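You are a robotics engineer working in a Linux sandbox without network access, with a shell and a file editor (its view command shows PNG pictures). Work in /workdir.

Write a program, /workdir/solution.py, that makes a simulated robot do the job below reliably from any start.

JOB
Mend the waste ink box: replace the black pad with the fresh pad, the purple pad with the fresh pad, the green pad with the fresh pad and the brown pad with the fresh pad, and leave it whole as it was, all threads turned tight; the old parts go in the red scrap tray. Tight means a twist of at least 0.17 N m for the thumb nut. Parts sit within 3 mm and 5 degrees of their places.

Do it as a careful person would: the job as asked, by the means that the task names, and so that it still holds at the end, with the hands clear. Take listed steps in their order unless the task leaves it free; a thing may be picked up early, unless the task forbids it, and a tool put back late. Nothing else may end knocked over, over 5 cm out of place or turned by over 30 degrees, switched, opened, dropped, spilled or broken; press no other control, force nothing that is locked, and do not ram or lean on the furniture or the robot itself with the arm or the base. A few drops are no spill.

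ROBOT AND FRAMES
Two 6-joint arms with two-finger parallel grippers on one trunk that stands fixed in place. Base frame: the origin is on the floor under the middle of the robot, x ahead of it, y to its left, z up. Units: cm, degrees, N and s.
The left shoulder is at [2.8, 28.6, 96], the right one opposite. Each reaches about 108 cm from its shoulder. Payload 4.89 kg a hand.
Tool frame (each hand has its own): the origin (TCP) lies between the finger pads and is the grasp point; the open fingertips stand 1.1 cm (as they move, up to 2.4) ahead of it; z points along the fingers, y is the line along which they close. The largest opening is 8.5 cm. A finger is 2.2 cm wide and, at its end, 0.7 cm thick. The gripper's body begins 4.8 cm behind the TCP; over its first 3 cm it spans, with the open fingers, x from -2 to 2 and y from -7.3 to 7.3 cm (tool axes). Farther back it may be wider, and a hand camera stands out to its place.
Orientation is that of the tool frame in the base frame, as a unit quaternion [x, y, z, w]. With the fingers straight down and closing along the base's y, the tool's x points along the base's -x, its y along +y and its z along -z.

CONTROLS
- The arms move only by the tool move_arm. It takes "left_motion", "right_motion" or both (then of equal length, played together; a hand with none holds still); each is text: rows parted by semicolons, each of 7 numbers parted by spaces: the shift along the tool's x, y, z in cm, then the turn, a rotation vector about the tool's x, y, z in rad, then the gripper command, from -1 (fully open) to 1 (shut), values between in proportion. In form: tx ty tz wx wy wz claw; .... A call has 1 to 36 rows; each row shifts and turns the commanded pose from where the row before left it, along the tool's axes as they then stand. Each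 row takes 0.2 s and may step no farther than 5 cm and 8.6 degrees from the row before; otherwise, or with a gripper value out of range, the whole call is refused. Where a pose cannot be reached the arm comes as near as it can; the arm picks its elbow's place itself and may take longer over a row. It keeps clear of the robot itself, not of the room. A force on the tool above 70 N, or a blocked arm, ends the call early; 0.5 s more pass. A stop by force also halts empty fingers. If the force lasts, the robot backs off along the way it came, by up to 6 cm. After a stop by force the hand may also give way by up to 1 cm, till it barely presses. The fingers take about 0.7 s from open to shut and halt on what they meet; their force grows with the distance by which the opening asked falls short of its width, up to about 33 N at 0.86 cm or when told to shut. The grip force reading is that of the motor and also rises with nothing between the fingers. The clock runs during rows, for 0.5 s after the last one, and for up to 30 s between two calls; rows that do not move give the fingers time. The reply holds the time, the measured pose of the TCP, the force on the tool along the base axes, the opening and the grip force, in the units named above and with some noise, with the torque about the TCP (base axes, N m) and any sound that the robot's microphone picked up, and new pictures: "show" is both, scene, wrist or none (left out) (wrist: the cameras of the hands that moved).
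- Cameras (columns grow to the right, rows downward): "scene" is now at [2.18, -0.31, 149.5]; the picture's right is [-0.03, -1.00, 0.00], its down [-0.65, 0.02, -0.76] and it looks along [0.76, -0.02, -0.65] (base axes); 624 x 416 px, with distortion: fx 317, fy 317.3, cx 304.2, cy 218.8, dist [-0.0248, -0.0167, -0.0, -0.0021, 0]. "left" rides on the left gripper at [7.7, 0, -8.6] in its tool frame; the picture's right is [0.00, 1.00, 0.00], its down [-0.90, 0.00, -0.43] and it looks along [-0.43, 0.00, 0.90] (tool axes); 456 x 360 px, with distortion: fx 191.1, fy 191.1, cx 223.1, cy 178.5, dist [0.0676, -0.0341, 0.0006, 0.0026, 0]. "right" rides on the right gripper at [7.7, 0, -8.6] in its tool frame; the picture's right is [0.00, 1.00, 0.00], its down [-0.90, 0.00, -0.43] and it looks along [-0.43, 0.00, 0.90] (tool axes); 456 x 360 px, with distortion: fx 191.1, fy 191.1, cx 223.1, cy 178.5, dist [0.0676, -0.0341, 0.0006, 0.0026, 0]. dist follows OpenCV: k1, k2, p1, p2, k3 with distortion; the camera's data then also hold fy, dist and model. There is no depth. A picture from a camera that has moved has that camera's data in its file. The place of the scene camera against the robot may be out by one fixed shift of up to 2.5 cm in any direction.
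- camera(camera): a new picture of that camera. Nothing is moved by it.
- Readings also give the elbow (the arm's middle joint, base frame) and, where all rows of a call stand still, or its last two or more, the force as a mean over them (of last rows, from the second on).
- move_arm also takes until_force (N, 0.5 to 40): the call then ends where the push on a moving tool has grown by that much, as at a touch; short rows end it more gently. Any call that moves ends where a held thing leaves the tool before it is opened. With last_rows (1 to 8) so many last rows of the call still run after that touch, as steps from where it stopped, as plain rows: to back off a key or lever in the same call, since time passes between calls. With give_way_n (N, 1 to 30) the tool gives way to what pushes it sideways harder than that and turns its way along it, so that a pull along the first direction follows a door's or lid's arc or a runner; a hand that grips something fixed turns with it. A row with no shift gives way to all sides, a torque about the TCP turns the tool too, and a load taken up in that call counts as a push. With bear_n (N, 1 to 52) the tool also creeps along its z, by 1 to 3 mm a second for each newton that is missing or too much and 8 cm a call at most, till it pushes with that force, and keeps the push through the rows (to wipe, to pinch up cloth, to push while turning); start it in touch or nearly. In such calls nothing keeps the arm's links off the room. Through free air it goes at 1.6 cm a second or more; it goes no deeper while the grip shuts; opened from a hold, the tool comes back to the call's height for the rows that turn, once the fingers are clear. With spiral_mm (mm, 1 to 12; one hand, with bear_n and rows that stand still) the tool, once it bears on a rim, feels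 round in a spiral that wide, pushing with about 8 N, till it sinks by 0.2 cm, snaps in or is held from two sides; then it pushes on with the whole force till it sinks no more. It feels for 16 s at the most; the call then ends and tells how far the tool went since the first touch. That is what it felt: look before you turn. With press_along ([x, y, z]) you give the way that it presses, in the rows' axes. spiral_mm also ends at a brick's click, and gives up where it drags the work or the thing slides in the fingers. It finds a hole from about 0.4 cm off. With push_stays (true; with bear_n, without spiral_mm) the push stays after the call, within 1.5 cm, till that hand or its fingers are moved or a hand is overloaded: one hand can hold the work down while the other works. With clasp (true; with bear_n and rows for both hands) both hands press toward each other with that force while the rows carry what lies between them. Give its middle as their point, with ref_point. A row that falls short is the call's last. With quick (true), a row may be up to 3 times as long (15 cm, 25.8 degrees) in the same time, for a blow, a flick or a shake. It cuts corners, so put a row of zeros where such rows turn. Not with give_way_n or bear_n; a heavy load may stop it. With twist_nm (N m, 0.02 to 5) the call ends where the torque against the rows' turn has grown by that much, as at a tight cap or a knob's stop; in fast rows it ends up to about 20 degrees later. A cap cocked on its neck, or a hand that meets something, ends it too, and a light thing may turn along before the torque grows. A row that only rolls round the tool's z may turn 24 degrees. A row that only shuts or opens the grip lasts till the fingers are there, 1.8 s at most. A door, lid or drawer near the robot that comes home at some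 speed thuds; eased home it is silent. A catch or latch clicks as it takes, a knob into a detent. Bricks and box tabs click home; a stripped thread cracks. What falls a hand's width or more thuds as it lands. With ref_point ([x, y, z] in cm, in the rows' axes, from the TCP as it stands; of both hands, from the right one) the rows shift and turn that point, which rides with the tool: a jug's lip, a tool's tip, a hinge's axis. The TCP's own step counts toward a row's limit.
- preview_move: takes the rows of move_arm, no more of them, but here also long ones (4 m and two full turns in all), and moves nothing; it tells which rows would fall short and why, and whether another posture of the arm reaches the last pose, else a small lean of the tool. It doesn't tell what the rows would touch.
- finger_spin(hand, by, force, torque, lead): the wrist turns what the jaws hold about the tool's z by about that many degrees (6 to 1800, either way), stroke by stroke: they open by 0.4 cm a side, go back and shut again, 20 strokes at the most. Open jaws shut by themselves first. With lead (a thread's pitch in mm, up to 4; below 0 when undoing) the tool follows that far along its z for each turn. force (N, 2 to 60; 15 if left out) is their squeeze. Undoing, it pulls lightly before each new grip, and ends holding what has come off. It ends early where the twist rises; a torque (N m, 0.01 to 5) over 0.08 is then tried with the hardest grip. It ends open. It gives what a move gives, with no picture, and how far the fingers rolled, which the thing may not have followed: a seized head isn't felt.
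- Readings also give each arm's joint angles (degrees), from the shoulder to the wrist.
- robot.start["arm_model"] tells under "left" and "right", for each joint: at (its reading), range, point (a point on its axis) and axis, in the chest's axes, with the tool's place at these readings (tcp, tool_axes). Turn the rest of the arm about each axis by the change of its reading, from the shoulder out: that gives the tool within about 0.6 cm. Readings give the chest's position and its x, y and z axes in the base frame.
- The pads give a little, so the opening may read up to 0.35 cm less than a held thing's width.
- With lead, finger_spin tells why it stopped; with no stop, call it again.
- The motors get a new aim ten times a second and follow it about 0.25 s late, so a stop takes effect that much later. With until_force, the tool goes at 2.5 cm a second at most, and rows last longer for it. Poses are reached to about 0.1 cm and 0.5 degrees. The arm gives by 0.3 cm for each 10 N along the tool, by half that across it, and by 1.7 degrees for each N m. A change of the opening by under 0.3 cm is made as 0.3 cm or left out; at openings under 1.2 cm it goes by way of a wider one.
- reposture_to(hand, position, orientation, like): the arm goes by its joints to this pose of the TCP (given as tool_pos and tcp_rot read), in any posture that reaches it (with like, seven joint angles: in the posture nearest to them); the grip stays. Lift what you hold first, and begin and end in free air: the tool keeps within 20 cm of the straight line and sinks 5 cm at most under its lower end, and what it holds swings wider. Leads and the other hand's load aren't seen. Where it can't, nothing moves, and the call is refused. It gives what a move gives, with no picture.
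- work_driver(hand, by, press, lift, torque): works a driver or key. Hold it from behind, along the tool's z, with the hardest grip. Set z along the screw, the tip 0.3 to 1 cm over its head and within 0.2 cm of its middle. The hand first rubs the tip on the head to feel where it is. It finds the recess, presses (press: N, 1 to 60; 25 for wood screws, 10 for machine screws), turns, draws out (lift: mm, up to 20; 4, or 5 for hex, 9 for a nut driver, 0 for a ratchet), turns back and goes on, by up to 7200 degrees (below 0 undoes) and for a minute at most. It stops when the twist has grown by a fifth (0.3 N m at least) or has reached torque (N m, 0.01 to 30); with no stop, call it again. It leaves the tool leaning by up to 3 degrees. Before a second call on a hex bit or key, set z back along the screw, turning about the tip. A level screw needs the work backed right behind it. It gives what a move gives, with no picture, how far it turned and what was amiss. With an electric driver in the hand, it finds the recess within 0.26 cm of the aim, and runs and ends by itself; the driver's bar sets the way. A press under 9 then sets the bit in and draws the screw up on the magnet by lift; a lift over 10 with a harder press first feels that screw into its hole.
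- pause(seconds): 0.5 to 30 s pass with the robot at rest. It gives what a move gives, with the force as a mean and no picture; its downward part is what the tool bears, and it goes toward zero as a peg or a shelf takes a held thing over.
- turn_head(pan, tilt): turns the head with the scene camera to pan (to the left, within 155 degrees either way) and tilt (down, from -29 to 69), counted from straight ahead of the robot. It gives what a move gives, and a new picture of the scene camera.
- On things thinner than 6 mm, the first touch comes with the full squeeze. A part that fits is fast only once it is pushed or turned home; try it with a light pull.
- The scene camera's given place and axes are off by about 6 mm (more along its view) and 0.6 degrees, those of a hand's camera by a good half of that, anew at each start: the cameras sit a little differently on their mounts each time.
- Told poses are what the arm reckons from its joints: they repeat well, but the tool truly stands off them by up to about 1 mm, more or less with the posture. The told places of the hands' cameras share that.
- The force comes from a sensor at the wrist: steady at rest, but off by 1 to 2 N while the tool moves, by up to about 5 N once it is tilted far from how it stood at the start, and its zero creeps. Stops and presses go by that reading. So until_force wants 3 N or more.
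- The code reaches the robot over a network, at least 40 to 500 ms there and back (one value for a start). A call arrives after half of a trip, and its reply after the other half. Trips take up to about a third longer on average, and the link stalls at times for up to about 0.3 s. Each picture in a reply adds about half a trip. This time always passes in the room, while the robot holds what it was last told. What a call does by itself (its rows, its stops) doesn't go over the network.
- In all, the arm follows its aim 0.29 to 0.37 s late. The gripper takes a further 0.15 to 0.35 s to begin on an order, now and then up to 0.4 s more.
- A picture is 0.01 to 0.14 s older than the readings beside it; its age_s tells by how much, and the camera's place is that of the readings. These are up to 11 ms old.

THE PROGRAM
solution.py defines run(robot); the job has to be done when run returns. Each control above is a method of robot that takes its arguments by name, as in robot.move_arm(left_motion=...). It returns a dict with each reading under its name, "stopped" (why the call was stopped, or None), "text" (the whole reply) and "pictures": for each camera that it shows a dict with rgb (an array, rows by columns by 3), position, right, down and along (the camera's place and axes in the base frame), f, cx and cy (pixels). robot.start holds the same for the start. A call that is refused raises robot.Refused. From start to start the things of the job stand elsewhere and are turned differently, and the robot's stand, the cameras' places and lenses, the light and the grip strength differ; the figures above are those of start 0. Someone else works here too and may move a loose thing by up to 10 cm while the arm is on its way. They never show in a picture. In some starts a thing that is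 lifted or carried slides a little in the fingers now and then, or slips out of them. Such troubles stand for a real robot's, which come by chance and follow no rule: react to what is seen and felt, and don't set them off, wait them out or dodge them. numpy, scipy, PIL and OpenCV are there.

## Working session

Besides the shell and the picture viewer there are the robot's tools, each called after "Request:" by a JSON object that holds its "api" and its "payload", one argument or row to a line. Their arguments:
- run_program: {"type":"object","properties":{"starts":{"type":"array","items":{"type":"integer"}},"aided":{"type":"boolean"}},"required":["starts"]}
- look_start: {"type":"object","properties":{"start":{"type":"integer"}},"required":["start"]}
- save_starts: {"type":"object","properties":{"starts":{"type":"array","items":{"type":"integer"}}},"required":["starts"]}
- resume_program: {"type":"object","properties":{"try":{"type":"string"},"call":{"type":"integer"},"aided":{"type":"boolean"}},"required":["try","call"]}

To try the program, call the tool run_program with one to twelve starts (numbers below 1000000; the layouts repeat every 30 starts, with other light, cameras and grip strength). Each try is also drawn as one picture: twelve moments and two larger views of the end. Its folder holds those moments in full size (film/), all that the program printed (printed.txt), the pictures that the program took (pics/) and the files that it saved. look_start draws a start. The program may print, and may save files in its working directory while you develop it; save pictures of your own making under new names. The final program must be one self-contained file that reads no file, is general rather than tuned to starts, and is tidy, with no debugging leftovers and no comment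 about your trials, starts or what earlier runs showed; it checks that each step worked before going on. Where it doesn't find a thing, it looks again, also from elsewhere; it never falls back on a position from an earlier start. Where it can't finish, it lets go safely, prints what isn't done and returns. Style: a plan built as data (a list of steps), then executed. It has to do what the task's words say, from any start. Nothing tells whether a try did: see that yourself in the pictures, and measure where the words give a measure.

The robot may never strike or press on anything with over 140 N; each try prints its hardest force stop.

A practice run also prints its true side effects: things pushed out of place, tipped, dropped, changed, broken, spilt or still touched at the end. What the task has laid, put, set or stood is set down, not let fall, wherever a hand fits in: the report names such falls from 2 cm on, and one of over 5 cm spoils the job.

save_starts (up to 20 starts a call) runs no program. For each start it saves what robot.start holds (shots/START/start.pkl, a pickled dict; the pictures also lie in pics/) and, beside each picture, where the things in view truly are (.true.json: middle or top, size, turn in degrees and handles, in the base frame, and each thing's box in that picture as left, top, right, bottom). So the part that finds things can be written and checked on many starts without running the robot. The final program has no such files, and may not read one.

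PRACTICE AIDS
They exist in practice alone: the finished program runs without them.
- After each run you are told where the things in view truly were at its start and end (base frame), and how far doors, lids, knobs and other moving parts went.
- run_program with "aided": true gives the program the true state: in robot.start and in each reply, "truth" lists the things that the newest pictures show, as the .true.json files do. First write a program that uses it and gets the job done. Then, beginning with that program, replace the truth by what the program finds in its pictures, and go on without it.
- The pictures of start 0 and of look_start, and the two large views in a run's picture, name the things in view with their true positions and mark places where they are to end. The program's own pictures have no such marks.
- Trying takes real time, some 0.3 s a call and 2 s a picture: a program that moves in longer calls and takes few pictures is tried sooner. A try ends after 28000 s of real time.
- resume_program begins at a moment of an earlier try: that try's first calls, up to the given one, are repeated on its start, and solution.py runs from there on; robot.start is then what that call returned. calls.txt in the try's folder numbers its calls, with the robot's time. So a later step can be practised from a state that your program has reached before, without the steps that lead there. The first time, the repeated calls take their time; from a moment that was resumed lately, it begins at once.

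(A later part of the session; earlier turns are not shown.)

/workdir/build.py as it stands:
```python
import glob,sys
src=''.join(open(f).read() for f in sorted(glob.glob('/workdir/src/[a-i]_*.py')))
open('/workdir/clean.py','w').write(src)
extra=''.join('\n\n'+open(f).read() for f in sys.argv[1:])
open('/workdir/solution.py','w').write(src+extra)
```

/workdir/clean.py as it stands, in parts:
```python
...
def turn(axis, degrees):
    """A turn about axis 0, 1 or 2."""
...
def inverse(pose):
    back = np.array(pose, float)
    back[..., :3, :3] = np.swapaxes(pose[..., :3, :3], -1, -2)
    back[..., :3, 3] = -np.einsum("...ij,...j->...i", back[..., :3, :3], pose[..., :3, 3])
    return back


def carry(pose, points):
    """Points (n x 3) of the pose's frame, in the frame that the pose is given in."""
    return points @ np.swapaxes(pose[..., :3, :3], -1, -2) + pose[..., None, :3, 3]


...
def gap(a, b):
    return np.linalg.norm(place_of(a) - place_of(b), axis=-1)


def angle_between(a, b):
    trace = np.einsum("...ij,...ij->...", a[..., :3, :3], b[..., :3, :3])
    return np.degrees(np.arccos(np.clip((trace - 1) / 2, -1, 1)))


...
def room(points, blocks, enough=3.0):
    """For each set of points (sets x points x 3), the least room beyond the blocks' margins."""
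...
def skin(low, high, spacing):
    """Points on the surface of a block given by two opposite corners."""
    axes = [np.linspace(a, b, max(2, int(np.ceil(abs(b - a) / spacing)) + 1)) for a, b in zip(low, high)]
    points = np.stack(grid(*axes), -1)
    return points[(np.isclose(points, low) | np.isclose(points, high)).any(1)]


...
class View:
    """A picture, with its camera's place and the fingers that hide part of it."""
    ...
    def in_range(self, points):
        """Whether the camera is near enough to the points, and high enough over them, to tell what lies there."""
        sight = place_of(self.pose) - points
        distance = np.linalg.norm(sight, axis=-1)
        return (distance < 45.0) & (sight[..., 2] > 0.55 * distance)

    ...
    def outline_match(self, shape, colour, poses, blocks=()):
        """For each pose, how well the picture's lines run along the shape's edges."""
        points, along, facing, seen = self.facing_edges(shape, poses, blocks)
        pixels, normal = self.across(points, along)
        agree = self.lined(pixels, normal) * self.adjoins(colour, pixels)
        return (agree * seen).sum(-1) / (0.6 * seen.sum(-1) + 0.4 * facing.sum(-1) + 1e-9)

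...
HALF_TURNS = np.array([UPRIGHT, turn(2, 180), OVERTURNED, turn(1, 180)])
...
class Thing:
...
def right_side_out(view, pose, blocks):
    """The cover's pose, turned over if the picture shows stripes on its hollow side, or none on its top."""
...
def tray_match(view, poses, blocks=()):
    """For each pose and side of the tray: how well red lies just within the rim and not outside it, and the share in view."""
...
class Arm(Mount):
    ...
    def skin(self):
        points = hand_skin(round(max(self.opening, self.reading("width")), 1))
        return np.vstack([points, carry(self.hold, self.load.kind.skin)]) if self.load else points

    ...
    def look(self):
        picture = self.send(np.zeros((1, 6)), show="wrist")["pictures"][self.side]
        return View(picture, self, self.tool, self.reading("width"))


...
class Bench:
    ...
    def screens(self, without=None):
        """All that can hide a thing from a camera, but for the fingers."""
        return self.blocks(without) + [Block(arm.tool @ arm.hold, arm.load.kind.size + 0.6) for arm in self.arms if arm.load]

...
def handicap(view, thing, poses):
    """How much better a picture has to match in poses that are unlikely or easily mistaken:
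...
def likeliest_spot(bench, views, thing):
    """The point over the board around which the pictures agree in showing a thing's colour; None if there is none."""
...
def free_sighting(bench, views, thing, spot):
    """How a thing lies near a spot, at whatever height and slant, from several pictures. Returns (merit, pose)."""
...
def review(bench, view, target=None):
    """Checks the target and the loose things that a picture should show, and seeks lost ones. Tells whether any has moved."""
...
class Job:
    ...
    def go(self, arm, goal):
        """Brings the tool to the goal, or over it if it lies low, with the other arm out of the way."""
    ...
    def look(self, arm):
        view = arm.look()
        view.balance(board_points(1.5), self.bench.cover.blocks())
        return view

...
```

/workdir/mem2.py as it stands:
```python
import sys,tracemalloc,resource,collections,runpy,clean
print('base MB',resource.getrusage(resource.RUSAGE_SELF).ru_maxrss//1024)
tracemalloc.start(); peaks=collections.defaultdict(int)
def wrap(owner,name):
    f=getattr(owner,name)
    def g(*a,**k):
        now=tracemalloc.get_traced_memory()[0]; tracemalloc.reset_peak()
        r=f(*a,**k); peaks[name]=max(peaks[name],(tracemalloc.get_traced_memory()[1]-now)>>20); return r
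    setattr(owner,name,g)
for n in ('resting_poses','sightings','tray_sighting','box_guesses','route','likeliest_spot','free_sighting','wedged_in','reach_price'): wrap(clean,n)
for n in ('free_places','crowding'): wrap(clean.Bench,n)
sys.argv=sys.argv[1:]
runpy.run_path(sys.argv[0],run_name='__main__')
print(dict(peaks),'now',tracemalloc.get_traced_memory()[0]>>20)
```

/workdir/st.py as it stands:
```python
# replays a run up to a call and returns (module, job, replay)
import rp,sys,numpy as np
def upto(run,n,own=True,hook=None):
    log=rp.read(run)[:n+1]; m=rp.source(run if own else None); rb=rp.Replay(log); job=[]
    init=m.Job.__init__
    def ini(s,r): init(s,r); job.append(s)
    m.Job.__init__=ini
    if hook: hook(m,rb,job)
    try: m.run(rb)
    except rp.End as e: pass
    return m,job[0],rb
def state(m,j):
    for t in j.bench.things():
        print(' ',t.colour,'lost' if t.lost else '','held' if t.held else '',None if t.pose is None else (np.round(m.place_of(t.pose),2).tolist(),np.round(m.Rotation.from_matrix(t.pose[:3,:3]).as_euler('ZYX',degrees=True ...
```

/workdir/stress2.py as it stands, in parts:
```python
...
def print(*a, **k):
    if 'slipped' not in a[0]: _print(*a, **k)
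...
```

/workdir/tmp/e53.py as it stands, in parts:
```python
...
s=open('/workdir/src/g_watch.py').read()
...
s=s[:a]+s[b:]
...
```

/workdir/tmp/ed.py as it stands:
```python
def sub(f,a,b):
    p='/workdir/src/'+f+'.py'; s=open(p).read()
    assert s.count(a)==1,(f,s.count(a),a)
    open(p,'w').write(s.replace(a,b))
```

```bash
cd /workdir; export OMP_NUM_THREADS=1 OPENBLAS_NUM_THREADS=1; cat tmp/ed.py - > tmp/e56.py <<'E'
sub('a_geom','''def grid(*axes):''','''def batches(poses, size=1000):
    """The poses in portions small enough to work on at once."""
    return np.array_split(poses, len(poses) // size + 1)


def grid(*axes):''')
sub('d_things','''    batches = np.array_split(poses, len(poses) // 4000 + 1)
    rough = np.concatenate([view.outline_match(kind.coarse, colour, batch) - handicap(batch) for batch in batches])
''','''    rough = np.concatenate([view.outline_match(kind.coarse, colour, batch) - handicap(batch) for batch in batches(poses)])
''')
sub('d_things','''6 + len(batches) // 2, 0.8)''','''6 + (len(rough) + 4000) // 8000, 0.8)''')
sub('d_things','''        match, seen = tray_match(view, poses, blocks if step < 0.6 else ())
''','''        match, seen = np.concatenate([tray_match(view, batch, blocks if step < 0.6 else ()) for batch in batches(poses)], 1)
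''')
sub('g_bench','''            space = room(carry(frames, skin((*-half[:2], 0.3), (*half[:2], 0.3), 1.4)), blocks)
''','''            footprint = skin((*-half[:2], 0.3), (*half[:2], 0.3), 1.4)
            space = np.concatenate([room(carry(batch, footprint), blocks) for batch in batches(frames)])
''')
E
python3 tmp/e56.py; python3 build.py; python3 -c "
for n in (0,3999,4000,7999,8000,11999,12000,20000,99999): assert (n//4000+1)//2==(n+4000)//8000"
python3 mem2.py ev20.py | sed -n '1,2p;$p'; python3 mem2.py mock.py "[2,16]" | cut -c1-200; python3 mock.py "range(0,30,3)" > tmp/m1b.txt; for n in 0 3 6 9 12 15 18 21 24 27; do diff <(grep "^$n " tmp/m1.txt | sed 's/.*sim//') <(grep "^$n " tmp/m1b.txt| sed 's/.*sim//'); done; head -2 tmp/m1b.txt | cut -c1-60
```

```text
base MB 91
28s [(False, np.False_, 0.88, [-8.4, 7.7, 1.9]), (False, np.False_, 0.83, [-2.1, 20.3, 1.9]), (False, np.False_, 0.78, [-3.6, 14.5, 1.9]), (True, False, 0.0, None)]
{'tray_sighting': 21, 'resting_poses': 108, 'sightings': 25, 'wedged_in': 12} now 0
base MB 90
2 [87  2] 8s cpu 394s sim L:yel(-7,-9)0 L:blu(-6,15)7 L:bla(-10,-20)14 L:whi(0,5)0 L:pur(-6,-20)14 L:whi(0,2)7 R:gre(3,-20)7 L:whi(0,-2)7 R:bro(-1,-20)7 L*whi(-10,-2)0 L:whi(0,-5)14 L:blu(0,0)7 L:yel(
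16 [ 87 -13] 6s cpu 360s sim R:yel(-7,-9)0 R:blu(-11,1)0 R:bla(-10,-20)0 R:whi(0,5)0 R:pur(-6,-20)0 R:whi(0,2)0 R:gre(-3,-20)0 R:whi(0,-2)21 R:bro(1,-20)0 L*whi(-10,14)0 R:whi(0,-5)0 R:blu(0,0)0 R:yel
{'route': 4, 'free_places': 17, 'reach_price': 9, 'crowding': 54} now 0
0 [87 -3] 6s cpu 356s sim R:yel(-7,-9)0 L:blu(2,17)7 R:bla(-
3 [82 -8] 5s cpu 341s sim R:yel(0,-11)0 R:blu(-10,8)0 R:bla(
```

```bash
cd /workdir; sed -i 's|6 + (len(rough) + 4000) // 8000, 0.8)|6 + round(len(rough) / 8000), 0.8)|' src/d_things.py; python3 build.py; diff baseline_022.py clean.py | grep -c '^[<>]'; diff baseline_022.py clean.py | grep '^<' | cut -c1-190
```

```text
421
<     points = [skin(low, high, 0.8 if high[0] == FINGER_HALF else 2.2) for opening in openings for low, high in hand_parts(opening)]
<     def balance(self, points):
<         colours = sample(self.rgb, self.pixels(points))[self.shows(points)]
<             shade = max(1.0, 0.42 * np.percentile(self.rgb, 95) / self.grey.mean())     # a board in shadow is no measure for black
<         lines = sample(self.lines, pixels)
<         agree = lines[..., 0] * (normal[..., 0] ** 2 - normal[..., 1] ** 2) + lines[..., 1] * 2 * normal.prod(-1)
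<         return (agree * self.adjoins(colour, pixels) * seen).sum(-1) / (0.6 * seen.sum(-1) + 0.4 * facing.sum(-1) + 1e-9)
<         """How well the picture bears a pose out, from 0 to 1: edges in all directions, above all on top, and the colour by them."""
<     "yellow": lambda r, g, b: ramp(g - b, 0.3, 0.6) * ramp(r - g, -0.25, -0.05) * ramp(r - g, 0.8, 0.6),
< def settle(view, shape, pose, doubt, blocks=(), frame=None):
<     """Refines a pose from a picture. doubt is in cm and degrees along the frame's axes, about the thing's middle."""
<         return [(view, shape, pivot @ nudge(free @ numbers) @ rest, blocks)]
< FITTINGS = [Block(shift(0, 0, RIM_HEIGHT / 2), (5.8, 14, RIM_HEIGHT)),
<             Block(shift(0, 0, 0.45), (8.8, 17.4, 0.9)),
<             Block(shift(0, 0, STUD_TOP / 2), (0.5, 0.5, STUD_TOP), 0.1),
<     bites, pinch: how far down its sides the fingers reach, and to what share of its width they are told to shut.
<     def __init__(self, size, shape, spacing, rests=(UPRIGHT,), leans=(), seats=(), twins=(UPRIGHT,), bites=(), pinch=0.9, slack=0.0):
<         self.bites, self.pinch, self.slack = bites, pinch, slack
< PAD = Kind((5.0, 2.5, 3.8), cuboid, 0.35, (UPRIGHT, ON_FLANK, ON_END), [*turn(0, SLANTS), *turn(1, SLANTS), *turn(0, SLANTS) @ ON_END],
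<            BAYS, HALF_TURNS, bites=(2.1, 1.35), pinch=0.6, slack=1.4)
< COVER = Kind((5.8, 14.0, 2.1), lambda size, spacing: cuboid(size, spacing, 0.5, hole=0.36), 0.5,
<              leans=[*turn(0, [8, 16, 24]), *turn(1, [10, 20, 30, 40])], seats=[COVER_SEAT], bites=(1.7,), slack=0.9)
< NUT = Kind((2.4, 2.4, 1.4), thumb_nut, 0.3, (UPRIGHT, ON_FLANK), turn(0, SLANTS),
<            [*raised(NUT_SEAT, np.array([0.0, THREAD_START, 1.4])), NUT_SEAT @ OVERTURNED],
<            turn(2, np.arange(0, 360, 30)), bites=(1.13,), pinch=0.75, slack=0.4)
<         """Takes a sighting over: of two poses that look the same the one nearer to the last known, and the seat if it is in one."""
<             pose = pose @ HALF_TURNS[angle_between(pose @ HALF_TURNS[:2], self.pose).argmin()]
<     """How surely the cover's colour goes on past one of its ends in this pose: a slot in it can be mistaken for an end."""
<     return ramp((view.likeness(colour, view.pixels(points)) * view.shows(points, blocks)).min(1).mean(-1).max(), 0.15, 0.45)
< def judge(view, kind, colour, pose, doubt, blocks=(), frame=None):
<     """Refines a pose and tells, from 0 to 1, how well the picture bears it out."""
<     pose = settle(view, kind.fine, pose, doubt, blocks, frame)
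<     return trust * view.merit(kind.fine, colour, pose, blocks), pose
<     batches = np.array_split(poses, len(poses) // 4000 + 1)
<     rough = np.concatenate([view.outline_match(kind.coarse, colour, batch) - handicap(batch) for batch in batches])
<     found = [judge(view, kind, colour, pose, doubt, blocks, frame) for pose in best_apart(poses, scores, 6 + len(batches) // 2, 0.8)]
<     """For each pose and each side of the tray: how well red lies just within the rim and not just outside it, and the share in view."""
<         match, seen = tray_match(view, poses, blocks if step < 0.6 else ())
<             stopped = self.send(np.hstack([place_of(steps), Rotation.from_matrix(steps[:, :3, :3]).as_rotvec()]), **how)["stopped"]
<         thing.held, thing.stuck, thing.sought = True, False, False
<         view = View(picture, self, self.tool, self.reading("width"))
<         view.balance(board_points(1.5))
<         return view
< FINGER_ROOM = 1.4                        # how much wider than a thing the fingers open
< # How far the fingers' ends stand beside and past the middle of the nut's wheel, and a price; shallow grips let the hand lean far.
< NUT_GRIPS = np.array([(0, 0.63, 0), (0, 0.33, 0.4), (-0.2, 0.17, 1.0), (0.2, 0.17, 1.0), (-0.69, 0.06, 1.6), (0.69, 0.06, 1.6)])
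< Move = namedtuple("Move", "price arm thing hold width place goal")
<     """Ways to grip a thing from above: its poses in the tool's frame, its widths between the fingers, and prices."""
<     kind, up = thing.kind, int(np.abs(thing.pose[2, :3]).argmax())
<     order = [(up + 1) % 3, (up + 2) % 3, up]
<     yaw, tilt, style = grid(np.arange(0, 360, 30 if kind is NUT and up == 2 else 90), TILTS, range(len(NUT_GRIPS if kind is NUT else kind.bites)))
<     width = np.where(yaw % 180 == 0, size[1], size[0])
<     yaw, tilt, style, width = (values[width < WIDEST - FINGER_ROOM] for values in (yaw, tilt, style, width))
<     if kind is NUT:
<         aside, ahead, price = NUT_GRIPS[style].T
<         aims = shift(z=WHEEL_MIDDLE * (width > kind.size[2])) @ level @ tool_pose((0, 0, 0), yaw, tilt) @ shift(x=aside)
<         bite, lean = np.array(kind.bites)[style], np.radians(tilt)
<         ahead, price = (bite / 2 - FINGER_HALF * np.abs(np.sin(lean))) / np.cos(lean), 0.5 * (max(kind.bites) - bite)
<         aims = level @ tool_pose(np.outer((size[2] - bite) / 2, UP), yaw, tilt)
<     fit = above_board(thing.pose @ tools, width)
<     return inverse(tools[fit]), width[fit], (price + (tilt / 25) ** 2 + (slope / 8) ** 2)[fit]
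< def above_board(tools, widths):
<     dip = np.abs(tools[:, 2, 0]) * FINGER_HALF + np.abs(tools[:, 2, 1]) * (widths + FINGER_ROOM) / 2
<     return tools[:, 2, 3] + tools[:, 2, 2] * fingertip(widths) - dip > BOARD.margin
<         sunk = [carry(poses @ arm.hold, arm.load.kind.skin) - UP * 0.55 * max(arm.load.kind.bites)] if arm.load else []
<             legs = [leg for leg, before in zip(legs, [start, *corners]) if gap(before, leg[-1]) > 0.3 or len(leg) > 1] or legs[-1:]
<             return np.concatenate([np.concatenate([leg, leg[-1:]]) for leg in legs])[:-1]
<         return [BOARD, *BACKDROP, *FITTINGS, *[block for thing in self.lying() if thing is not without for block in thing.blocks()]]
<         for block in sorted(FITTINGS[:1] + solids, key=lambda block: block.high[2]):
<             space = room(carry(frames, skin((*-half[:2], 0.3), (*half[:2], 0.3), 1.4)), blocks)
<         places, space = self.free_places(thing, board_points(1.2), np.arange(-90, 91, 15 if thing.kind is COVER else 30), [thing.lie()])
<         return cheapest(places, 0.12 * gap(places, hub) + 1.5 * ramp(space, wanted, 0.3) + angle_between(places, thing.lie()) / 240)
<     def stud(self, nut):
<         """On the start of the thread; but a nut that isn't upright goes on the board, a quarter turn nearer to upright."""
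<         if nut.pose[2, 2] > 0.95:
<             return self.seat(raised(NUT_SEAT, THREAD_START), steepest=2.0)(nut)
<         return self.stopover(nut, [UPRIGHT] if nut.pose[2, 2] > -0.5 else SIDEWAYS, nut.pose)
<     def crowding(self, thing, tools, widths):
<         for width in np.unique(widths):
<             points = carry(tools[widths == width], hand_skin(width + FINGER_ROOM, thing.kind.gripped(width)))
<             prices[widths == width] = np.where(room(points, blocks, 1.0) > 0, ramp(room(points, loose, 1.5), 0.8, 0.0), np.inf)
<             widths = np.array([thing.kind.size[np.abs(holds[0, 1, :3]).argmax()] if thing.kind is not NUT else NUT.size[0]])
<             holds, widths, prices = grasps(thing)
<             prices = prices + self.crowding(thing, thing.pose @ inverse(holds), widths)
<             prices = np.array([prices + reach_price(arm, thing.pose @ inverse(holds)) + 0.5 * arm.parked + (arm is not arms[0])
<                                for arm in arms])
<         totals[~above_board(ends, widths[how])] = np.inf
<             full = totals[batch] + self.crowding(thing, ends[batch], widths[how[batch]])
<                 yield Move(price, arms[who[i]], thing, holds[how[i]], widths[how[i]], places[where[i]], goal)
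<                 if not fallback and (move.thing is thing or gap(move.thing.pose, thing.pose) < 6) and gap(move.place, move.thing.pose) > 4:
<         if not any(gap(move.place, other) < 3 and angle_between(move.place, other @ move.thing.kind.twins).min() < 20 for other in places):
< def in_range(view, points):
<     """Whether the camera is near enough to the points, and high enough over them, to tell what lies there."""
<     sight = place_of(view.pose) - points
<     distance = np.linalg.norm(sight, axis=-1)
<     return (distance < 45.0) & (sight[..., 2] > 0.55 * distance)
< 
< 
<     solids = FITTINGS[:1] + [block for other in others for block in other.blocks()]
<         return points[in_range(view, points) & close]
<         seats = [seat for seat in kind.seats if len(near(place_of(seat)[None], within)) and not any(other.sits(seat) for other in others)]
<         for seat in seats:
<             found += [judge(view, kind, colour, seat, IN_PLACE, blocks)]
<             found += tried(wedged_in(seat), WEDGED, solids[1:], 0.05) if kind is PAD else []
<             found += tried(resting_poses(view, kind, colour, floor, kind.leans, np.arange(0, 360, 15.0), blocks), LEANING, solids, 0.08)
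<     return gap(pose, thing.pose) > 0.6 or angle_between(pose, thing.pose @ thing.kind.twins).min() > (20 if thing.kind is NUT else 8)
<     if not tray.lost and in_range(view, place_of(tray.pose)):
<     """Checks the target and the loose things that a picture should show, and seeks lost ones. Tells whether any is in a new place."""
<         shown = in_range(view, place_of(thing.pose)) and share_seen(view, thing.kind, thing.pose, bench.screens(thing)) > 0.7
<         arm.glide(raised(end, arm.tool[2, 3] - end[2, 3]))
<         brake = raised(end, min(slow, arm.tool[2, 3] - end[2, 3]))
<         arm.play(np.concatenate([line(arm.tool, brake, 0.5), line(brake, raised(end, -beyond), 0.17)]), until_force=TOUCH)
<         height = CARRY_HEIGHT if arm.load else TRAVEL_HEIGHT
<             arm.glide(raised(arm.tool, height - low), 0.8)
<                 return arm.look()
<                 review(self.bench, self.look_at((-2.0, np.clip(along + aside, -24, 24), 0.0), distance, yaw + turned))
<             thing.sought = False
<         arm.opening = move.width + FINGER_ROOM
<         if review(self.bench, arm.look(), thing) or thing.lost:
<         if thing.kind is COVER and judge(arm.look(), COVER, thing.colour, thing.pose, IN_PLACE, self.bench.blocks(thing))[0] < STILL_THERE:
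<             self.back_off(arm, thing, f"the {thing.name} is no longer where it was")
<             arm.grip(move.width + FINGER_ROOM)
<         """Carries the load to the move's place, or to another of its goal if things have changed; sets it down and looks at it."""
<             view = arm.look()
<                     review(self.bench, arm.look(), thing)
<             arm.grip(move.width + FINGER_ROOM)
<         arm.grip(NUT.size[0] + FINGER_ROOM)
<         self.rise(arm)
<         """Measures the box's frame for one hand, and that hand's camera, from several sides; the first hand also feels its height."""
<         return self.bench.on_board(self.bench.cover)
<         self.bring([self.bench.cover], self.bench.seat(COVER_SEAT))
<         for action in (self.free_hands, self.clear_hands):
```

```bash
cd /workdir; export OMP_NUM_THREADS=1 OPENBLAS_NUM_THREADS=1; cat tmp/ed.py - > tmp/e57.py <<'E'
sub('d_things','''        """Takes a sighting over: of the poses that look the same the one most like the last, and the seat if it is in one."""
        if self.pose is not None:
            alike = np.concatenate([pose @ half_turn @ self.kind.twins for half_turn in HALF_TURNS[:2]])
            pose = alike[(alike[:, :3, :3] * self.pose[:3, :3] * self.kind.size).sum((1, 2)).argmax()]
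''','''        """Takes a sighting over, with its ends the way round that they last were; or the seat, if the thing is in one."""
        if self.pose is not None and pose[:3, 1] @ self.pose[:3, 1] < 0:
            pose = pose @ turn(2, 180)
''')
sub('h_job','''        arm, thing = move.arm, move.thing
        self.go(arm, thing.pose @ inverse(move.hold))
        arm.opening = move.opening
        if review(self.bench, self.look(arm), thing) or thing.lost:
''','''        arm, thing, planned = move.arm, move.thing, move.thing.pose
        self.go(arm, thing.pose @ inverse(move.hold))
        arm.opening = move.opening
        if review(self.bench, self.look(arm), thing) or thing.lost or angle_between(thing.pose, planned) > 20:
''')
sub('g_watch','''        pose = right_side_out(view, pose, blocks)
    return merit, pose
''','''        pose = right_side_out(view, pose, blocks)
    twins = pose @ kind.twins
    return merit, twins[np.abs(twins[:, 2, 0]).argmin()]
''')
sub('g_watch','''from several pictures. Returns (merit, pose)."""''','''from several pictures.

    Returns (merit, pose); of the poses that look the same, the one whose x lies most level."""''')
E
python3 tmp/e57.py; python3 build.py; sed -n '/^def likeliest_spot/,/^def strayed/p' clean.py; python3 mock.py "[3]" | cut -c1-100; python3 mock2.py "[3]" 1 | cut -c1-100; cat > ev21.py <<'E'
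# new likeliest_spot and free_sighting on the views of logged runs
import sys,time,rp,numpy as np,clean
from st import *
def hook(m,rb,job):
    fs,ls=m.free_sighting,m.likeliest_spot
    def conv(t): return clean.Thing(t.name,{'blue':clean.COVER,'yellow':clean.NUT}[t.colour],t.colour,t.pose)
    class B:
        def __init__(s,b,t): s.screens=lambda _: b.screens(t)
    def f(b,vs,t,s):
        r=fs(b,vs,t,s); q=clean.free_sighting(B(b,t),vs,conv(t),s); print(rb.n,'free',t.colour,'%.2f %.2f'%(r[0],q[0]),np.round(m.gap(r[1],q[1]),2),np.round(r[1][2,:3],2),np.round(q[1][2,:3],2),flush=True); return r
    def l(b,vs,t):
        for v in vs: v.in_range=lambda p,v=v: clean.View.in_range(v,p)
        r=ls(b,vs,t); print(rb.n,'spot',t.colour,r,clean.likeliest_spot(B(b,t),vs,conv(t)),flush=True); return r
    m.free_sighting,m.likeliest_spot=f,l
run,hi=sys.argv[1].split(':'); upto(run,int(hi),hook=hook)
E
(timeout 500 python3 ev21.py 024_start71:270 > tmp/o2.txt 2>&1 &); timeout 500 python3 ev21.py 024_start74:150; sleep 100; cat tmp/o2.txt
```

```text
def likeliest_spot(bench, views, thing):
    """The point over the board around which the pictures agree in showing a thing's colour; None if there is none."""
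    points = np.concatenate([board_points(0.7) + UP * height for height in np.arange(0.7, 7.5, 0.7)])
    seen = np.array([view.shows(points, bench.screens(thing)) & view.in_range(points) for view in views])
    shown = np.array([sample(view.tint(thing.colour)[1], view.pixels(points)) for view in views])
    votes = (shown * seen).sum(0) / (seen.sum(0) + 0.5)
    points, votes = points[votes > 0.7], votes[votes > 0.7]
    if not len(points):
        return None
    centres = points[::len(points) // 200 + 1]
    near = np.linalg.norm(centres[:, None] - points, axis=-1) < thing.kind.size.max() * 0.7
    return points[near[(near @ votes).argmax()]].mean(0)


def free_sighting(bench, views, thing, spot):
    """How a thing lies near a spot, at whatever height and slant, from several pictures.

    Returns (merit, pose); of the poses that look the same, the one whose x lies most level."""
    kind, colour, dice = thing.kind, thing.colour, np.random.default_rng(0)
    blocks = [block for block in bench.screens(thing) if block.distance(spot) < kind.size.max() and block.high[2] > 1.0]
    best = shift(*spot)[None]
    for spread in np.geomspace(1.0, 0.03, 10):
        poses = np.repeat(best, 2400 // len(best), 0)
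        poses[:, :3, 3] += dice.normal(0, spread * (0.6 + kind.size.max() / 10), (len(poses), 3))
        turns = Rotation.from_rotvec(dice.normal(0, spread ** 1.3 * 1.5, (len(poses), 3)))
        poses[:, :3, :3] = poses[:, :3, :3] @ turns.as_matrix()
        poses = np.concatenate([best, poses[poses[:, 2, 3] > kind.height(poses) / 2 - 0.6]])
        scores = sum(match(kind.coarse, colour, poses, blocks)
                     for view in views for match in (view.colour_match, view.outline_match))
        best = np.array(best_apart(poses, scores, 12, 0.8))
    found = []
    for pose in np.concatenate([best[:4], best[:4] @ OVERTURNED]):
        pose = settle(views, kind.fine, pose, LEANING, blocks)
        found.append((np.mean([appraise(view, kind, colour, pose, blocks) for view in views]), pose))
    merit, pose = max(found, key=lambda sighting: sighting[0])
    for view in views if kind is COVER else ():
        pose = right_side_out(view, pose, blocks)
    twins = pose @ kind.twins
    return merit, twins[np.abs(twins[:, 2, 0]).argmin()]


def strayed(thing, pose):
3 [82 -8] 6s cpu 341s sim R:yel(0,-11)0 R:blu(-10,8)0 R:bla(-10,-20)0 R:whi(0,5)0 R:pur(-6,-20)0 R:w
3 [82 -8] flank [-0. 12.] 1s cpu L:yel(-10,6)55 R:yel(0,0)0
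132 spot blue [-5.00800763  8.50581506  3.77893232] [-5.00800763  8.50581506  3.77893232]
138 free blue 0.64 0.64 0.0 [1.   0.04 0.05] [1.   0.04 0.05]
268 free yellow 0.63 0.63 0.0 [-0.12  0.09  0.99] [-0.02 -0.15  0.99]
```

```bash
cd /workdir && python3 build.py && wc solution.py && cmp solution.py clean.py && python3 -m py_compile solution.py && ls
```

```text
 1824 11464 92983 solution.py
__pycache__
baseline_022.py
build.py
cand.py
cand2.py
cand_026.py
clean.py
devlib.py
ds.py
ds2.py
ds3.py
ev.py
ev10.py
ev11.py
ev12.py
ev13.py
ev14.py
ev15.py
ev16.py
ev17.py
ev18.py
ev19.py
ev2.py
ev20.py
ev21.py
ev3.py
ev4.py
ev5.py
ev6.py
ev7.py
ev8.py
ev9.py
evp.py
evs.py
exp.py
fixes.pkl
gr.py
gr2.py
head.py
holds.py
lay.py
mem.py
mem2.py
mock.py
mock2.py
mock3.py
mont.py
nat.py
pics
rp.py
runs
shots
solution.py
spy.py
src
src_010
src_014
src_015
src_016pre
src_019
src_020
src_021
src_022
src_023
src_026
st.py
start0
stress.py
stress2.py
t1.py
t2.py
t3.py
t4.py
t5.py
tmp
tr.py
tr2.py
vt.py
```

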